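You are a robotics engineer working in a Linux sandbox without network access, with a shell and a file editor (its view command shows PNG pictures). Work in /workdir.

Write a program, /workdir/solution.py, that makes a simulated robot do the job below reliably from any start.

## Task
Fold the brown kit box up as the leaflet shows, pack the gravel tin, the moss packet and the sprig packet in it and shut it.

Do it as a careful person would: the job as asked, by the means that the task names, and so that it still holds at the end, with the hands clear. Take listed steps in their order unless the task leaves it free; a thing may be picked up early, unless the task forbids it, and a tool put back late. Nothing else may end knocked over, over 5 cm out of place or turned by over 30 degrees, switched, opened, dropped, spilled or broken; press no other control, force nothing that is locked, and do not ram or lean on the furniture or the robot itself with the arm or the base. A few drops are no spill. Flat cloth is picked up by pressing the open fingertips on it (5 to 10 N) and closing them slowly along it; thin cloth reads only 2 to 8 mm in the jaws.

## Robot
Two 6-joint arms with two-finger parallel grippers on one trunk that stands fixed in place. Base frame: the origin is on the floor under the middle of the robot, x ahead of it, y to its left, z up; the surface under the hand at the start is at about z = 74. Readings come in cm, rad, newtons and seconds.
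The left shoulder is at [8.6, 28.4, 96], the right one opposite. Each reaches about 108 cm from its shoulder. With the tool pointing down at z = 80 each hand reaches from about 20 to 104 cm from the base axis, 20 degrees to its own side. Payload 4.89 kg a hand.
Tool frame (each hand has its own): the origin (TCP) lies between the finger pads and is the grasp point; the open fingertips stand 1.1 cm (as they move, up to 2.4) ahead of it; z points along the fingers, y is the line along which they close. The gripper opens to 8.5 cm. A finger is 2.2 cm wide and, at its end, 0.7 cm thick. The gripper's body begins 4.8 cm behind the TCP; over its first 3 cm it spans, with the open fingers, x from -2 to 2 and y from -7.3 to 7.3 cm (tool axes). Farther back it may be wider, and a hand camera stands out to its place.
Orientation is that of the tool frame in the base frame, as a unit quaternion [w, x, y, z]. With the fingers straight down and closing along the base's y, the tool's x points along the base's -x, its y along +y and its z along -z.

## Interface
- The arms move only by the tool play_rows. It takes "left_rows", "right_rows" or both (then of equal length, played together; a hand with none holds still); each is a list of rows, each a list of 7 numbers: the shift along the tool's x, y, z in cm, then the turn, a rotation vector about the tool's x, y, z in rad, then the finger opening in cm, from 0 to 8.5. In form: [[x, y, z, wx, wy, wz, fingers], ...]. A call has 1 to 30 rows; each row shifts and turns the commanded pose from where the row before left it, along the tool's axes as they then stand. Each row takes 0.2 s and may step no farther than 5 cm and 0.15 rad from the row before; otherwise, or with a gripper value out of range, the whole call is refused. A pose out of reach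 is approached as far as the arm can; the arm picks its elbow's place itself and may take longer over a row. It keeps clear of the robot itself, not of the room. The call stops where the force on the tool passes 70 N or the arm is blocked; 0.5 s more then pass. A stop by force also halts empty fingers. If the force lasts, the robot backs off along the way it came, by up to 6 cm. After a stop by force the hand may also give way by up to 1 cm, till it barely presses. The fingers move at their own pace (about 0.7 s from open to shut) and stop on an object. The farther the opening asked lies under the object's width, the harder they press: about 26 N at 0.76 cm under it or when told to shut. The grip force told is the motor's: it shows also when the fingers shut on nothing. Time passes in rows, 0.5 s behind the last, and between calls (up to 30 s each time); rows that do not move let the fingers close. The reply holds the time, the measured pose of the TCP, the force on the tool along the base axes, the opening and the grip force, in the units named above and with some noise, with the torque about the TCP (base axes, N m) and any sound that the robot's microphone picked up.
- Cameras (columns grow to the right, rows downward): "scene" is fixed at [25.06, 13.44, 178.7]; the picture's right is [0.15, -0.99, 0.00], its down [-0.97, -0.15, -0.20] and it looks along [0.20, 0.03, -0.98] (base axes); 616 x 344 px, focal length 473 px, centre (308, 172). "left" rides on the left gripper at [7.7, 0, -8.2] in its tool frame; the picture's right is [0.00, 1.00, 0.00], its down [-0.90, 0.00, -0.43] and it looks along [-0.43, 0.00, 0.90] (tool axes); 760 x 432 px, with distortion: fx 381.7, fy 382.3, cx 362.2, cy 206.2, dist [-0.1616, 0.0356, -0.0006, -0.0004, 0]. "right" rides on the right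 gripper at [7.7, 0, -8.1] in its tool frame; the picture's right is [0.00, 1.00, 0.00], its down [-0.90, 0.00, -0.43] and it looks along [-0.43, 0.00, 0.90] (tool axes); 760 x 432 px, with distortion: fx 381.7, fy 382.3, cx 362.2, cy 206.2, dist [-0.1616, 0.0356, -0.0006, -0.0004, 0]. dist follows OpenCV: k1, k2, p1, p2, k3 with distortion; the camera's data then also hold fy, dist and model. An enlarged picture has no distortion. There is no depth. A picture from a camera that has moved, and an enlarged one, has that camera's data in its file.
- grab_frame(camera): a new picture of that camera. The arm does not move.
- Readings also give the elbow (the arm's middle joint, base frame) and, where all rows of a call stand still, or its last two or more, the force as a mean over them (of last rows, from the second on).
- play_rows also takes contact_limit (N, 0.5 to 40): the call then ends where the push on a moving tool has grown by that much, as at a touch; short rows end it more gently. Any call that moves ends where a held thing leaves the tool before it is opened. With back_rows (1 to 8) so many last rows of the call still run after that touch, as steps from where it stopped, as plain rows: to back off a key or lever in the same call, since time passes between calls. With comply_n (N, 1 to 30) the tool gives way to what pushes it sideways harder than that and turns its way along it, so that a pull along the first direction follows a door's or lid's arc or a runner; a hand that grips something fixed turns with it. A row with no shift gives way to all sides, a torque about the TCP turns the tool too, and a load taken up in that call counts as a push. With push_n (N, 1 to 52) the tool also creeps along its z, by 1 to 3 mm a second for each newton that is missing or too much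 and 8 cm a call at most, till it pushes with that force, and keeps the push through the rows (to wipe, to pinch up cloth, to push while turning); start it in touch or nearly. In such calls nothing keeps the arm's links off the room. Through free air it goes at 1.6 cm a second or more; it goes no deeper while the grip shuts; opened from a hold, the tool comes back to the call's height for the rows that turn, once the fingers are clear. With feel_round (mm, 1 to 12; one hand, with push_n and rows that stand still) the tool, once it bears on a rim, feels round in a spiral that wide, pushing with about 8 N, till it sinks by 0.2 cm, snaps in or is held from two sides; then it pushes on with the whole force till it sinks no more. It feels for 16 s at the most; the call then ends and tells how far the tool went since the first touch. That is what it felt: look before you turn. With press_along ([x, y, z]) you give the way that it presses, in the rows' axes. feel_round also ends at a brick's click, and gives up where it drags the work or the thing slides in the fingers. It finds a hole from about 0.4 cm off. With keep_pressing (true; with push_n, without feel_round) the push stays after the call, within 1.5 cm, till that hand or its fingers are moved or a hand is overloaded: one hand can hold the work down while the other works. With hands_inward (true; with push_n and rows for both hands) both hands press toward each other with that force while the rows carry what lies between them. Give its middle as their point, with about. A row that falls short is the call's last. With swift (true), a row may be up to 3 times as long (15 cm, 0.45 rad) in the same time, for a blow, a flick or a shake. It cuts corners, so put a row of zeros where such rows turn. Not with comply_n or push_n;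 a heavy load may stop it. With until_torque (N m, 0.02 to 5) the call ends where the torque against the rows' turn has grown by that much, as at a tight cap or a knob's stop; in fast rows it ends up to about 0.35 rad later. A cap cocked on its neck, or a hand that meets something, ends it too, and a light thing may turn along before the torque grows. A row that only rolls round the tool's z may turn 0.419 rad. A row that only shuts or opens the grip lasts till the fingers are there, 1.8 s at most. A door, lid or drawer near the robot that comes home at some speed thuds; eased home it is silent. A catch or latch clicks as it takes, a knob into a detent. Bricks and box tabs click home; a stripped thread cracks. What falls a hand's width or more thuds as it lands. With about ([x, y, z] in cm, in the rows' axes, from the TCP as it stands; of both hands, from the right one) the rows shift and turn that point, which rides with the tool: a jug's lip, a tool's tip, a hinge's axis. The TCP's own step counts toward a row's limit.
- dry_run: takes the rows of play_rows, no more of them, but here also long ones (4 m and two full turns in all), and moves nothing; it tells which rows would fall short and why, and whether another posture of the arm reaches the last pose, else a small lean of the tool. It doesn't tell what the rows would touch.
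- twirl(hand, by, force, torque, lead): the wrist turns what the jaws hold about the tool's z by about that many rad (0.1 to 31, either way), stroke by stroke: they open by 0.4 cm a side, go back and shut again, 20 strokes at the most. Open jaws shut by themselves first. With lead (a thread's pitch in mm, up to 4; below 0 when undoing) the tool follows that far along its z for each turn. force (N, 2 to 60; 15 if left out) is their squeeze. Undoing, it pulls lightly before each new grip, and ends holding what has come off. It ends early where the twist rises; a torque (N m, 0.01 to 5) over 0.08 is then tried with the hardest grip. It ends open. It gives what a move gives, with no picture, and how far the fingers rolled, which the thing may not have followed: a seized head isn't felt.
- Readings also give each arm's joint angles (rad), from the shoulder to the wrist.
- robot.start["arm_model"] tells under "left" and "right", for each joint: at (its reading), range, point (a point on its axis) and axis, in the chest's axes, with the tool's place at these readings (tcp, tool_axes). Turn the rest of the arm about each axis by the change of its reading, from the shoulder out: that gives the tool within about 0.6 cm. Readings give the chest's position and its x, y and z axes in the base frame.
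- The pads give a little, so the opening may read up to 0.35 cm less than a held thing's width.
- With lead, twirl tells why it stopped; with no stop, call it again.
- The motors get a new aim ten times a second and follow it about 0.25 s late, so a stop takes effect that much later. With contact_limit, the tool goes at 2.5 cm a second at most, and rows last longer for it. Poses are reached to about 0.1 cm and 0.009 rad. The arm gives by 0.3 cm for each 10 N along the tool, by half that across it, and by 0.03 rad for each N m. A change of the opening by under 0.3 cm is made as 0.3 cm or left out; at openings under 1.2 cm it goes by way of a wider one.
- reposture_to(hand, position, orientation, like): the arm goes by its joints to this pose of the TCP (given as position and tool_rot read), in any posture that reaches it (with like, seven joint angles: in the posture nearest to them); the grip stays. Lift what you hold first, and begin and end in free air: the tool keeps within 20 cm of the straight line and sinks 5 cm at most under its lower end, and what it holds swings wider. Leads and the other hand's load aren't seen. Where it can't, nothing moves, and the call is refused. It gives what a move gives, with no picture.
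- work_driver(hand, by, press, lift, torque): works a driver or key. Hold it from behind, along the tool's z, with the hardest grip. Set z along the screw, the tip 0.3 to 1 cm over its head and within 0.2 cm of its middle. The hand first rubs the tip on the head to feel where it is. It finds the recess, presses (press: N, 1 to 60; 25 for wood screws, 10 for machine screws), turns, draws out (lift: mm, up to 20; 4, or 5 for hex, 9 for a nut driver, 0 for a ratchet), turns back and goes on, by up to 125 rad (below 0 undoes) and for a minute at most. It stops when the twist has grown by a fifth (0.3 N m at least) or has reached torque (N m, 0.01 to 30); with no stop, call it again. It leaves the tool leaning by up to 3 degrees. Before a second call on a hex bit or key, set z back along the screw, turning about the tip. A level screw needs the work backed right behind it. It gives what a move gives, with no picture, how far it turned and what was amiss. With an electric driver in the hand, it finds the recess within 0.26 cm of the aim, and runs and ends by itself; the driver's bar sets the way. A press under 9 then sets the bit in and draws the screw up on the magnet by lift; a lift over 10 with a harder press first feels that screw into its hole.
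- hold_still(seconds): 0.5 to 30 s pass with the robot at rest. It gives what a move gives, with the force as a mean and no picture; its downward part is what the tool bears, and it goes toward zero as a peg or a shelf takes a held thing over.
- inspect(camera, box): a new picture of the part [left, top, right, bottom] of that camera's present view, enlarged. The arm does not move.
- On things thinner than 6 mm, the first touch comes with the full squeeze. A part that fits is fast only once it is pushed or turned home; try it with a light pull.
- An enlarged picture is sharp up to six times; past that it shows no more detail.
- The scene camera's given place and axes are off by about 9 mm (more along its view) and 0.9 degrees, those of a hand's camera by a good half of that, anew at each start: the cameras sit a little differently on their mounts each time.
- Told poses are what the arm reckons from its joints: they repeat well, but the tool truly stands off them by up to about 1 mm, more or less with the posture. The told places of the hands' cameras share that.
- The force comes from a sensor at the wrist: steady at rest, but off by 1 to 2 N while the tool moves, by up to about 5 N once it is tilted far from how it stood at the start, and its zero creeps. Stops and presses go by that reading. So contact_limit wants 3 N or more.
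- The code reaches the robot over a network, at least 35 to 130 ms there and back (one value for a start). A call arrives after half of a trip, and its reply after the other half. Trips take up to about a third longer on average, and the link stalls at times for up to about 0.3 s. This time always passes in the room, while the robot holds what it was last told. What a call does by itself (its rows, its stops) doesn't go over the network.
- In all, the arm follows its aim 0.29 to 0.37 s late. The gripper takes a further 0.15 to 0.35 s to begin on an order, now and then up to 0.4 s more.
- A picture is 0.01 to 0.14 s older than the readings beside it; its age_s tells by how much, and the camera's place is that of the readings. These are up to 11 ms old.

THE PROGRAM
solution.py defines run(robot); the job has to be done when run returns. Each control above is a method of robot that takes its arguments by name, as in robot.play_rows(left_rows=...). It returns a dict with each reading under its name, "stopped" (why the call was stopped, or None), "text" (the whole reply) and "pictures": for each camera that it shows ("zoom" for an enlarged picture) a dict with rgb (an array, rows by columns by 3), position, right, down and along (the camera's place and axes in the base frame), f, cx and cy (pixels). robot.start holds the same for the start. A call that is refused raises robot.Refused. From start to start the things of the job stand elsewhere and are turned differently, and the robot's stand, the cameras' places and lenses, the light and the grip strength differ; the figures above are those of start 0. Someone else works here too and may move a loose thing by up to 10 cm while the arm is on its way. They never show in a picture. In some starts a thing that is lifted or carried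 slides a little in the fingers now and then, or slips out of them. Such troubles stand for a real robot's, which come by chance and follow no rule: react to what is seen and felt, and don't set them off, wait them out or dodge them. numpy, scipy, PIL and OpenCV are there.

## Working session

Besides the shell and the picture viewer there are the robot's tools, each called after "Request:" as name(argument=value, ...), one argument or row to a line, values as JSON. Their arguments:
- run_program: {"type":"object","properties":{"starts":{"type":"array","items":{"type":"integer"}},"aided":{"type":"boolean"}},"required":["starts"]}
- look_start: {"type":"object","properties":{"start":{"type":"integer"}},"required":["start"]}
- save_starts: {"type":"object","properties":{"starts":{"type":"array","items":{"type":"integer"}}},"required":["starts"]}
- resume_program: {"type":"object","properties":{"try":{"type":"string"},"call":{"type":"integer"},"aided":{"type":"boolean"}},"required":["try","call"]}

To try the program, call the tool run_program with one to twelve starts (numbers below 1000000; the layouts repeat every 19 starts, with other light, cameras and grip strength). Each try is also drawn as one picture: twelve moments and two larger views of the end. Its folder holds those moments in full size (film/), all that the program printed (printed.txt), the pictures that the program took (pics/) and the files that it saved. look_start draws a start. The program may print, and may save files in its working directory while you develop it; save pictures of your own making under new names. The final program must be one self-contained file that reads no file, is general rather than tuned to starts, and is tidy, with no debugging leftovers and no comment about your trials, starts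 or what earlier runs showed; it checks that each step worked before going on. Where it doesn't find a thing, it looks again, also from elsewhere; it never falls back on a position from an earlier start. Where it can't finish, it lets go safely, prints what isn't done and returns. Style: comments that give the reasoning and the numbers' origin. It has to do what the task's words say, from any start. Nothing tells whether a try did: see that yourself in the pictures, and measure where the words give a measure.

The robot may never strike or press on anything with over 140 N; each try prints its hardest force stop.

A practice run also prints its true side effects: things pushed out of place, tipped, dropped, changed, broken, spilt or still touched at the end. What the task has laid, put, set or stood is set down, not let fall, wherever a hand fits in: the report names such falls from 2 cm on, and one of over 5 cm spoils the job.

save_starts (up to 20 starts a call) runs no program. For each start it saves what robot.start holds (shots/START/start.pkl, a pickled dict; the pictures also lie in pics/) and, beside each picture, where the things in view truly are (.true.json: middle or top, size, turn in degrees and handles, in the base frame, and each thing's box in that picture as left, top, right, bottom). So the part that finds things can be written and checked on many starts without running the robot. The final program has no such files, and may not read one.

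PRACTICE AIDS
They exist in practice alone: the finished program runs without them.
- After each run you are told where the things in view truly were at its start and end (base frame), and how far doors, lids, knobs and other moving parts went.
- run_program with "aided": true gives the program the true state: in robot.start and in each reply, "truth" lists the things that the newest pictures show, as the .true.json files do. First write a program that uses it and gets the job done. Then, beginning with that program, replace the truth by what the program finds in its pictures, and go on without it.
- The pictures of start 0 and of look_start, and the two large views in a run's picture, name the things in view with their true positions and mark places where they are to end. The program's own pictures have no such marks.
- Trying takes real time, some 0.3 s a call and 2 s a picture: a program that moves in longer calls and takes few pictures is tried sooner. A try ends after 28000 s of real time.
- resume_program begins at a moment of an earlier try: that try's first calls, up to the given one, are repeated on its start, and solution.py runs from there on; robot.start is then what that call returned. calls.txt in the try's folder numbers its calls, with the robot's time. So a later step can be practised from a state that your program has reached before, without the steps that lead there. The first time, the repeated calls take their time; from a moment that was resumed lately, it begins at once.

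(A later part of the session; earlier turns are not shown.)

Request:
run_program(
  starts=[68,56,61,62,64],
)

```text
start 68: the program ran to its end; ended at 762 s after 371 calls; force stops 0; side effects: none; picture: runs/115_start68/film.png
truly, at the start (base frame, cm): brown kit box middle [47.4, 20.0, 74.1], turned -11.0 degrees; gravel tin middle [67.0, -3.3, 75.0], turned 84.0 degrees; brown kit box inside top [47.4, 20.2, 74.3], turned -11.0 degrees; moss packet middle [37.8, -6.3, 75.0], turned 84.0 degrees; sprig packet middle [51.6, -15.7, 75.0], turned 34.0 degrees; brown kit box back wall middle [49.8, 32.1, 74.1], turned to -0.0 degrees (shut 90.0, open 0.0); brown kit box lid middle [52.1, 43.7, 74.1], turned to 0.0 degrees (shut 90.0, open 0.0); brown kit box left back ear middle [38.2, 34.3, 74.1], turned to 0.0 degrees (shut 90.0, open 0.0); brown kit box right back ear middle [61.3, 29.7, 74.1], turned to 0.0 degrees (shut 90.0, open 0.0); brown kit box left lid wing middle [41.6, 46.1, 74.1], turned to 0.0 degrees (shut 90.0, open 0.0); brown kit box right lid wing middle [62.7, 41.9, 74.1], turned to 0.0 degrees (shut 90.0, open 0.0); brown kit box left side middle [35.8, 22.3, 74.1], turned to 0.0 degrees (shut 90.0, open 0.0); leaflet middle [77.6, 37.0, 87.3], turned -85.0 degrees; brown kit box right side middle [59.0, 17.7, 74.1], turned to 0.0 degrees (shut 90.0, open 0.0); brown kit box lid flap middle [54.3, 54.8, 74.1], turned to 0.0 degrees (shut 90.0, open 0.0); brown kit box front wall middle [45.0, 7.9, 74.1], turned to -0.0 degrees (shut 90.0, open 0.0)
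truly, at the end (base frame, cm): brown kit box wall top middle [46.0, -17.7, 79.4], turned to 93.8 degrees (shut 90.0, open 0.0); brown kit box front wall middle [46.0, -18.0, 76.8], turned to 89.5 degrees (shut 90.0, open 0.0); brown kit box inner wall middle [46.0, -17.3, 76.8], turned to 86.2 degrees (shut 90.0, open 0.0); brown kit box lid flap middle [46.0, -16.9, 76.9], turned to 85.4 degrees (shut 90.0, open 0.0); brown kit box lid middle [46.0, -7.6, 79.3], turned to 93.5 degrees (shut 90.0, open 0.0); brown kit box right lid wing middle [54.6, -7.9, 77.2], turned to 90.9 degrees (shut 90.0, open 0.0); brown kit box right side middle [55.1, -8.3, 76.8], turned to 89.7 degrees (shut 90.0, open 0.0); brown kit box left lid wing middle [37.2, -8.0, 77.2], turned to 89.2 degrees (shut 90.0, open 0.0); brown kit box left side middle [36.8, -8.4, 76.8], turned to 89.7 degrees (shut 90.0, open 0.0); brown kit box back wall middle [45.9, 1.4, 76.8], turned to 87.7 degrees (shut 90.0, open 0.0); leaflet middle [77.6, 37.0, 87.3], turned -85.0 degrees
truly, parts that move: brown kit box back wall turns from 90 (shut) to 0 (open) degrees: -0 at the start, -0.2 to 90.8 on the way, 87.7 at the end; brown kit box lid turns from 90 (shut) to 0 (open) degrees: 0 at the start, -2.5 to 93.5 on the way, 93.5 at the end; brown kit box left back ear turns from 90 (shut) to 0 (open) degrees: 0 at the start, -0.2 to 151.5 on the way, 89.5 at the end; brown kit box right back ear turns from 90 (shut) to 0 (open) degrees: 0 at the start, 0 to 150.1 on the way, 89.5 at the end; brown kit box left lid wing turns from 90 (shut) to 0 (open) degrees: 0 at the start, 0 to 153.2 on the way, 89.2 at the end; brown kit box right lid wing turns from 90 (shut) to 0 (open) degrees: 0 at the start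, 0 to 156.2 on the way, 90.9 at the end; brown kit box left side turns from 90 (shut) to 0 (open) degrees: 0 at the start, 0 to 129.9 on the way, 89.7 at the end; brown kit box right side turns from 90 (shut) to 0 (open) degrees: 0 at the start, 0 to 130.4 on the way, 89.7 at the end
The box is folded, packed and shut.

start 56: the program ran to its end; ended at 838 s after 418 calls; force stops 0; side effects: none; picture: runs/115_start56/film.png
truly, at the start (base frame, cm): brown kit box middle [41.8, 15.2, 74.1], turned 1.0 degrees; gravel tin middle [63.1, -3.5, 75.0], turned -141.0 degrees; brown kit box inside top [41.8, 15.3, 74.3], turned 1.0 degrees; moss packet middle [28.7, -17.5, 75.0], turned 40.0 degrees; sprig packet middle [40.0, -13.3, 75.0], turned 44.0 degrees; leaflet middle [69.4, 34.9, 87.3], turned -96.0 degrees; brown kit box right side middle [53.6, 15.4, 74.1], turned to 0.0 degrees (shut 90.0, open 0.0); brown kit box right back ear middle [53.3, 27.7, 74.1], turned to 0.0 degrees (shut 90.0, open 0.0); brown kit box right front ear middle [53.9, 3.2, 74.1], turned to -0.0 degrees (shut 90.0, open 0.0); brown kit box back wall middle [41.5, 27.5, 74.1], turned to -0.0 degrees (shut 90.0, open 0.0); brown kit box right lid wing middle [52.1, 39.9, 74.1], turned to 0.0 degrees (shut 90.0, open 0.0); brown kit box front wall middle [42.1, 2.8, 74.1], turned to -0.0 degrees (shut 90.0, open 0.0); brown kit box inner wall middle [42.2, -3.1, 74.1], turned to -0.0 degrees (shut 90.0, open 0.0); brown kit box wall top middle [42.2, -0.2, 74.1], turned to -0.0 degrees (shut 90.0, open 0.0); brown kit box lid middle [41.3, 39.3, 74.1], turned to 0.0 degrees (shut 90.0, open 0.0); brown kit box left side middle [30.0, 14.9, 74.1], turned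 to 0.0 degrees (shut 90.0, open 0.0)
truly, at the end (base frame, cm): brown kit box wall top middle [40.4, -17.7, 79.4], turned to 93.2 degrees (shut 90.0, open 0.0); brown kit box front wall middle [40.4, -18.0, 76.8], turned to 89.5 degrees (shut 90.0, open 0.0); brown kit box lid flap middle [40.4, -16.9, 76.9], turned to 85.4 degrees (shut 90.0, open 0.0); brown kit box inner wall middle [40.4, -17.4, 76.8], turned to 87.0 degrees (shut 90.0, open 0.0); brown kit box lid middle [40.3, -7.6, 79.3], turned to 93.3 degrees (shut 90.0, open 0.0); brown kit box right lid wing middle [49.0, -7.9, 77.2], turned to 89.6 degrees (shut 90.0, open 0.0); brown kit box right side middle [49.5, -8.3, 76.8], turned to 89.6 degrees (shut 90.0, open 0.0); brown kit box left lid wing middle [31.6, -8.1, 77.2], turned to 88.6 degrees (shut 90.0, open 0.0); brown kit box left side middle [31.1, -8.5, 76.8], turned to 89.6 degrees (shut 90.0, open 0.0); brown kit box back wall middle [40.2, 1.4, 76.8], turned to 87.7 degrees (shut 90.0, open 0.0); leaflet middle [69.4, 34.9, 87.3], turned -96.0 degrees
truly, parts that move: brown kit box right side turns from 90 (shut) to 0 (open) degrees: 0 at the start, 0 to 131.6 on the way, 89.6 at the end; brown kit box right back ear turns from 90 (shut) to 0 (open) degrees: 0 at the start, 0 to 150.5 on the way, 89.5 at the end; brown kit box right front ear turns from 90 (shut) to 0 (open) degrees: -0 at the start, -0 to 139.6 on the way, 89.6 at the end; brown kit box back wall turns from 90 (shut) to 0 (open) degrees: -0 at the start, -0.2 to 90.5 on the way, 87.7 at the end; brown kit box right lid wing turns from 90 (shut) to 0 (open) degrees: 0 at the start, 0 to 153.9 on the way, 89.6 at the end; brown kit box front wall turns from 90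 (shut) to 0 (open) degrees: -0 at the start, -0 to 91.1 on the way, 89.5 at the end; brown kit box inner wall turns from 90 (shut) to 0 (open) degrees: -0 at the start, -0 to 109.4 on the way, 87 at the end; brown kit box wall top turns from 90 (shut) to 0 (open) degrees: -0 at the start, -0 to 97.2 on the way, 93.2 at the end
Trying again: the moss packet is not between the fingers
The box is folded, packed and shut.

start 61: the program ran to its end; ended at 777 s after 377 calls; force stops 0; side effects: none; picture: runs/115_start61/film.png
truly, at the start (base frame, cm): brown kit box middle [50.2, 21.1, 74.1], turned -5.0 degrees; gravel tin middle [36.2, -7.8, 75.0], turned 49.0 degrees; brown kit box inside top [50.2, 21.3, 74.3], turned -5.0 degrees; moss packet middle [58.9, -16.5, 75.0], turned 57.0 degrees; sprig packet middle [55.9, -6.0, 75.0], turned 153.0 degrees; brown kit box inner wall middle [48.7, 2.9, 74.1], turned to -0.0 degrees (shut 90.0, open 0.0); brown kit box wall top middle [48.9, 5.9, 74.1], turned to -0.0 degrees (shut 90.0, open 0.0); brown kit box right back ear middle [62.9, 32.4, 74.1], turned to 0.0 degrees (shut 90.0, open 0.0); brown kit box right front ear middle [60.9, 7.9, 74.1], turned to -0.0 degrees (shut 90.0, open 0.0); leaflet middle [83.7, 18.7, 87.3], turned -98.0 degrees; brown kit box front wall middle [49.1, 8.8, 74.1], turned to -0.0 degrees (shut 90.0, open 0.0); brown kit box right lid wing middle [62.9, 44.6, 74.1], turned to 0.0 degrees (shut 90.0, open 0.0); brown kit box right side middle [61.9, 20.1, 74.1], turned to 0.0 degrees (shut 90.0, open 0.0); brown kit box back wall middle [51.2, 33.4, 74.1], turned to -0.0 degrees (shut 90.0, open 0.0); brown kit box lid middle [52.2, 45.2, 74.1],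 turned to 0.0 degrees (shut 90.0, open 0.0); brown kit box left front ear middle [37.4, 9.9, 74.1], turned to -0.0 degrees (shut 90.0, open 0.0)
truly, at the end (base frame, cm): brown kit box wall top middle [49.2, -16.9, 79.4], turned to 94.2 degrees (shut 90.0, open 0.0); brown kit box front wall middle [49.2, -17.3, 76.8], turned to 89.5 degrees (shut 90.0, open 0.0); brown kit box lid flap middle [49.2, -16.2, 76.9], turned to 85.1 degrees (shut 90.0, open 0.0); brown kit box inner wall middle [49.2, -16.6, 76.8], turned to 86.3 degrees (shut 90.0, open 0.0); brown kit box lid middle [49.2, -6.9, 79.3], turned to 93.3 degrees (shut 90.0, open 0.0); brown kit box right lid wing middle [57.8, -7.2, 77.2], turned to 90.8 degrees (shut 90.0, open 0.0); brown kit box right side middle [58.3, -7.6, 76.8], turned to 89.7 degrees (shut 90.0, open 0.0); brown kit box left lid wing middle [40.4, -7.2, 77.2], turned to 89.2 degrees (shut 90.0, open 0.0); brown kit box left side middle [40.0, -7.6, 76.8], turned to 89.7 degrees (shut 90.0, open 0.0); brown kit box back wall middle [49.2, 2.2, 76.8], turned to 87.7 degrees (shut 90.0, open 0.0); leaflet middle [83.7, 18.7, 87.3], turned -98.0 degrees
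truly, parts that move: brown kit box inner wall turns from 90 (shut) to 0 (open) degrees: -0 at the start, -0 to 110.5 on the way, 86.3 at the end; brown kit box wall top turns from 90 (shut) to 0 (open) degrees: -0 at the start, -0 to 97.1 on the way, 94.2 at the end; brown kit box right back ear turns from 90 (shut) to 0 (open) degrees: 0 at the start, -0.1 to 149.4 on the way, 89.5 at the end; brown kit box right front ear turns from 90 (shut) to 0 (open) degrees: -0 at the start, -0 to 138.6 on the way, 89.6 at the end; brown kit box front wall turns from 90 (shut) to 0 (open) degrees: -0 at the start, -0 to 91.2 on the way, 89.5 at the end; brown kit box right lid wing turns from 90 (shut) to 0 (open) degrees: 0 at the start, 0 to 155.9 on the way, 90.8 at the end; brown kit box right side turns from 90 (shut) to 0 (open) degrees: 0 at the start, 0 to 131.6 on the way, 89.7 at the end; brown kit box back wall turns from 90 (shut) to 0 (open) degrees: -0 at the start, -0.2 to 90.6 on the way, 87.7 at the end
The box is folded, packed and shut.

start 62: the program ran to its end; ended at 756 s after 374 calls; force stops 0; side effects: none; picture: runs/115_start62/film.png
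truly, at the start (base frame, cm): brown kit box middle [47.5, 17.7, 74.1], turned -1.0 degrees; gravel tin middle [47.8, -10.8, 75.0], turned -151.0 degrees; brown kit box inside top [47.5, 17.9, 74.3], turned -1.0 degrees; moss packet middle [35.1, -12.2, 75.0], turned 57.0 degrees; sprig packet middle [62.3, -18.6, 75.0], turned 15.0 degrees; leaflet middle [78.4, 16.1, 87.3], turned -103.0 degrees; brown kit box right back ear middle [59.6, 29.7, 74.1], turned to 0.0 degrees (shut 90.0, open 0.0); brown kit box right lid wing middle [58.8, 41.9, 74.1], turned to 0.0 degrees (shut 90.0, open 0.0); brown kit box right side middle [59.3, 17.5, 74.1], turned to 0.0 degrees (shut 90.0, open 0.0); brown kit box back wall middle [47.8, 30.0, 74.1], turned to -0.0 degrees (shut 90.0, open 0.0); brown kit box inner wall middle [47.1, -0.6, 74.1], turned to -0.0 degrees (shut 90.0, open 0.0); brown kit box lid middle [48.0, 41.8, 74.1], turned to 0.0 degrees (shut 90.0, open 0.0); brown kit box wall top middle [47.2, 2.4, 74.1], turned to -0.0 degrees (shut 90.0, open 0.0); brown kit box front wall middle [47.3, 5.4, 74.1], turned to -0.0 degrees (shut 90.0, open 0.0); brown kit box right front ear middle [59.1, 5.2, 74.1], turned to -0.0 degrees (shut 90.0, open 0.0); brown kit box lid flap middle [48.2, 53.2, 74.1], turned to 0.0 degrees (shut 90.0, open 0.0)
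truly, at the end (base frame, cm): brown kit box wall top middle [46.1, -17.4, 79.4], turned to 94.5 degrees (shut 90.0, open 0.0); brown kit box front wall middle [46.1, -17.7, 76.8], turned to 89.5 degrees (shut 90.0, open 0.0); brown kit box lid flap middle [46.1, -16.6, 77.0], turned to 85.3 degrees (shut 90.0, open 0.0); brown kit box inner wall middle [46.1, -17.0, 76.8], turned to 86.0 degrees (shut 90.0, open 0.0); brown kit box lid middle [46.1, -7.3, 79.3], turned to 93.2 degrees (shut 90.0, open 0.0); brown kit box right lid wing middle [54.8, -7.6, 77.2], turned to 90.3 degrees (shut 90.0, open 0.0); brown kit box right side middle [55.2, -8.0, 76.8], turned to 90.7 degrees (shut 90.0, open 0.0); brown kit box left lid wing middle [37.4, -7.6, 77.2], turned to 89.9 degrees (shut 90.0, open 0.0); brown kit box left side middle [36.9, -8.0, 76.8], turned to 89.8 degrees (shut 90.0, open 0.0); brown kit box back wall middle [46.1, 1.7, 76.8], turned to 87.7 degrees (shut 90.0, open 0.0); leaflet middle [78.4, 16.1, 87.3], turned -103.0 degrees
truly, parts that move: brown kit box right back ear turns from 90 (shut) to 0 (open) degrees: 0 at the start, 0 to 150.2 on the way, 89.5 at the end; brown kit box right lid wing turns from 90 (shut) to 0 (open) degrees: 0 at the start, 0 to 154.7 on the way, 90.3 at the end; brown kit box right side turns from 90 (shut) to 0 (open) degrees: 0 at the start, 0 to 131.4 on the way, 90.7 at the end; brown kit box back wall turns from 90 (shut) to 0 (open) degrees: -0 at the start, -0.2 to 90.5 on the way, 87.7 at the end; brown kit box inner wall turns from 90 (shut) to 0 (open) degrees: -0 at the start, -0 to 108.1 on the way, 86 at the end; brown kit box lid turns from 90 (shut) to 0 (open) degrees: 0 at the start, -2.5 to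 93.2 on the way, 93.2 at the end; brown kit box wall top turns from 90 (shut) to 0 (open) degrees: -0 at the start, -0 to 97.1 on the way, 94.5 at the end; brown kit box front wall turns from 90 (shut) to 0 (open) degrees: -0 at the start, -0 to 91.2 on the way, 89.5 at the end
The box is folded, packed and shut.

start 64: the program ran to its end; ended at 744 s after 372 calls; force stops 0; side effects: none; picture: runs/115_start64/film.png
truly, at the start (base frame, cm): brown kit box middle [49.7, 9.2, 74.1], turned -2.0 degrees; gravel tin middle [37.7, -20.7, 75.0], turned 166.0 degrees; brown kit box inside top [49.8, 9.3, 74.3], turned -2.0 degrees; moss packet middle [66.1, -8.1, 75.0], turned 64.0 degrees; sprig packet middle [53.2, -26.8, 75.0], turned -179.0 degrees; brown kit box right side middle [61.6, 8.7, 74.1], turned to 0.0 degrees (shut 90.0, open 0.0); brown kit box back wall middle [50.3, 21.5, 74.1], turned to -0.0 degrees (shut 90.0, open 0.0); brown kit box right back ear middle [62.1, 20.9, 74.1], turned to 0.0 degrees (shut 90.0, open 0.0); brown kit box front wall middle [49.2, -3.2, 74.1], turned to -0.0 degrees (shut 90.0, open 0.0); brown kit box left side middle [37.9, 9.7, 74.1], turned to 0.0 degrees (shut 90.0, open 0.0); brown kit box right front ear middle [61.0, -3.6, 74.1], turned to -0.0 degrees (shut 90.0, open 0.0); brown kit box left back ear middle [38.5, 21.9, 74.1], turned to 0.0 degrees (shut 90.0, open 0.0); brown kit box wall top middle [49.1, -6.1, 74.1], turned to -0.0 degrees (shut 90.0, open 0.0); brown kit box lid middle [50.8, 33.3, 74.1], turned to 0.0 degrees (shut 90.0, open 0.0); leaflet middle [81.2, 29.0, 87.3], turned -91.0 degrees; brown kit box right lid wing middle [61.6, 33.2, 74.1], turned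 to 0.0 degrees (shut 90.0, open 0.0)
truly, at the end (base frame, cm): brown kit box wall top middle [47.9, -17.3, 79.4], turned to 94.3 degrees (shut 90.0, open 0.0); brown kit box front wall middle [47.8, -17.6, 76.8], turned to 89.5 degrees (shut 90.0, open 0.0); brown kit box lid flap middle [47.9, -16.5, 76.9], turned to 85.0 degrees (shut 90.0, open 0.0); brown kit box inner wall middle [47.9, -17.0, 76.8], turned to 86.2 degrees (shut 90.0, open 0.0); brown kit box lid middle [47.9, -7.2, 79.3], turned to 93.4 degrees (shut 90.0, open 0.0); brown kit box right lid wing middle [56.6, -7.6, 77.2], turned to 89.9 degrees (shut 90.0, open 0.0); brown kit box right side middle [57.1, -8.0, 76.8], turned to 90.4 degrees (shut 90.0, open 0.0); brown kit box left lid wing middle [39.2, -7.5, 77.2], turned to 88.6 degrees (shut 90.0, open 0.0); brown kit box left side middle [38.8, -7.9, 76.8], turned to 89.7 degrees (shut 90.0, open 0.0); brown kit box back wall middle [48.0, 1.8, 76.8], turned to 87.7 degrees (shut 90.0, open 0.0); leaflet middle [81.2, 29.0, 87.3], turned -91.0 degrees
truly, parts that move: brown kit box right side turns from 90 (shut) to 0 (open) degrees: 0 at the start, 0 to 132.3 on the way, 90.4 at the end; brown kit box back wall turns from 90 (shut) to 0 (open) degrees: -0 at the start, -0.2 to 90.5 on the way, 87.7 at the end; brown kit box right back ear turns from 90 (shut) to 0 (open) degrees: 0 at the start, -0.1 to 151.4 on the way, 89.5 at the end; brown kit box front wall turns from 90 (shut) to 0 (open) degrees: -0 at the start, -0 to 91.1 on the way, 89.5 at the end; brown kit box left side turns from 90 (shut) to 0 (open) degrees: 0 at the start, 0 to 131.3 on the way, 89.7 at the end; brown kit box right front ear turns from 90 (shut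) to 0 (open) degrees: -0 at the start, -0 to 138.8 on the way, 89.6 at the end; brown kit box left back ear turns from 90 (shut) to 0 (open) degrees: 0 at the start, -0.3 to 151.9 on the way, 89.5 at the end; brown kit box wall top turns from 90 (shut) to 0 (open) degrees: -0 at the start, -0 to 97.2 on the way, 94.3 at the end
The box is folded, packed and shut.
```

```bash
cd /workdir && for s in 56 61 62 64; do echo "-- $s"; cat runs/110_start$s/printed.txt; done; cat dev/m108.py; python3 dev/m108.py 115 -14,-2 pics/m108.png
```

```text
-- 56
Trying again: the moss packet is not between the fingers
Trouble in shut: the lid stands open
Trouble in shut: the lid stands open
Trouble in shut: the lid stands open
Trouble in shut: the lid stands open
Not done: shut
-- 61
Trying again: stopped in row 16 (right hand): the held thing left the tool; the commanded pose is now the measured one
Trying again: the moss packet is not between the fingers
Trying again: the moss packet is not between the fingers
Trying again: a finger has landed on the moss packet or on something beside it
The box is folded, packed and shut.
-- 62
Trouble in roll_front_wall: the front wall has not come along
Trying again: stopped in row 17 (right hand): the held thing left the tool; the commanded pose is now the measured one
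Trying again: the sprig packet is not between the fingers
Trying again: the sprig packet is not between the fingers
Trying again: a finger has landed on the sprig packet or on something beside it
The box is folded, packed and shut.
-- 64
Trying again: stopped in row 12 (right hand): the held thing left the tool; the commanded pose is now the measured one
The box is folded, packed and shut.
import glob,os,sys
from PIL import Image,ImageDraw
run=sys.argv[1]; idx=[int(x) for x in sys.argv[2].split(',')]; out=sys.argv[3]
ds=sorted(glob.glob(f'runs/{run}_start*'))
ims=[]
for d in ds:
    fs=sorted(glob.glob(d+'/pics/*.png'))
    for i in idx: ims.append((d.split('_')[-1]+' '+os.path.basename(fs[i]),Image.open(fs[i]).convert('RGB')))
cols=4; w,h=456,259
W=Image.new('RGB',(w*cols,h*((len(ims)+cols-1)//cols)))
for k,(n,i) in enumerate(ims):
    i=i.resize((w,h),Image.LANCZOS); ImageDraw.Draw(i).text((4,4),n,fill=(255,255,0)); W.paste(i,((k%cols)*w,(k//cols)*h))
W.save(out)
```

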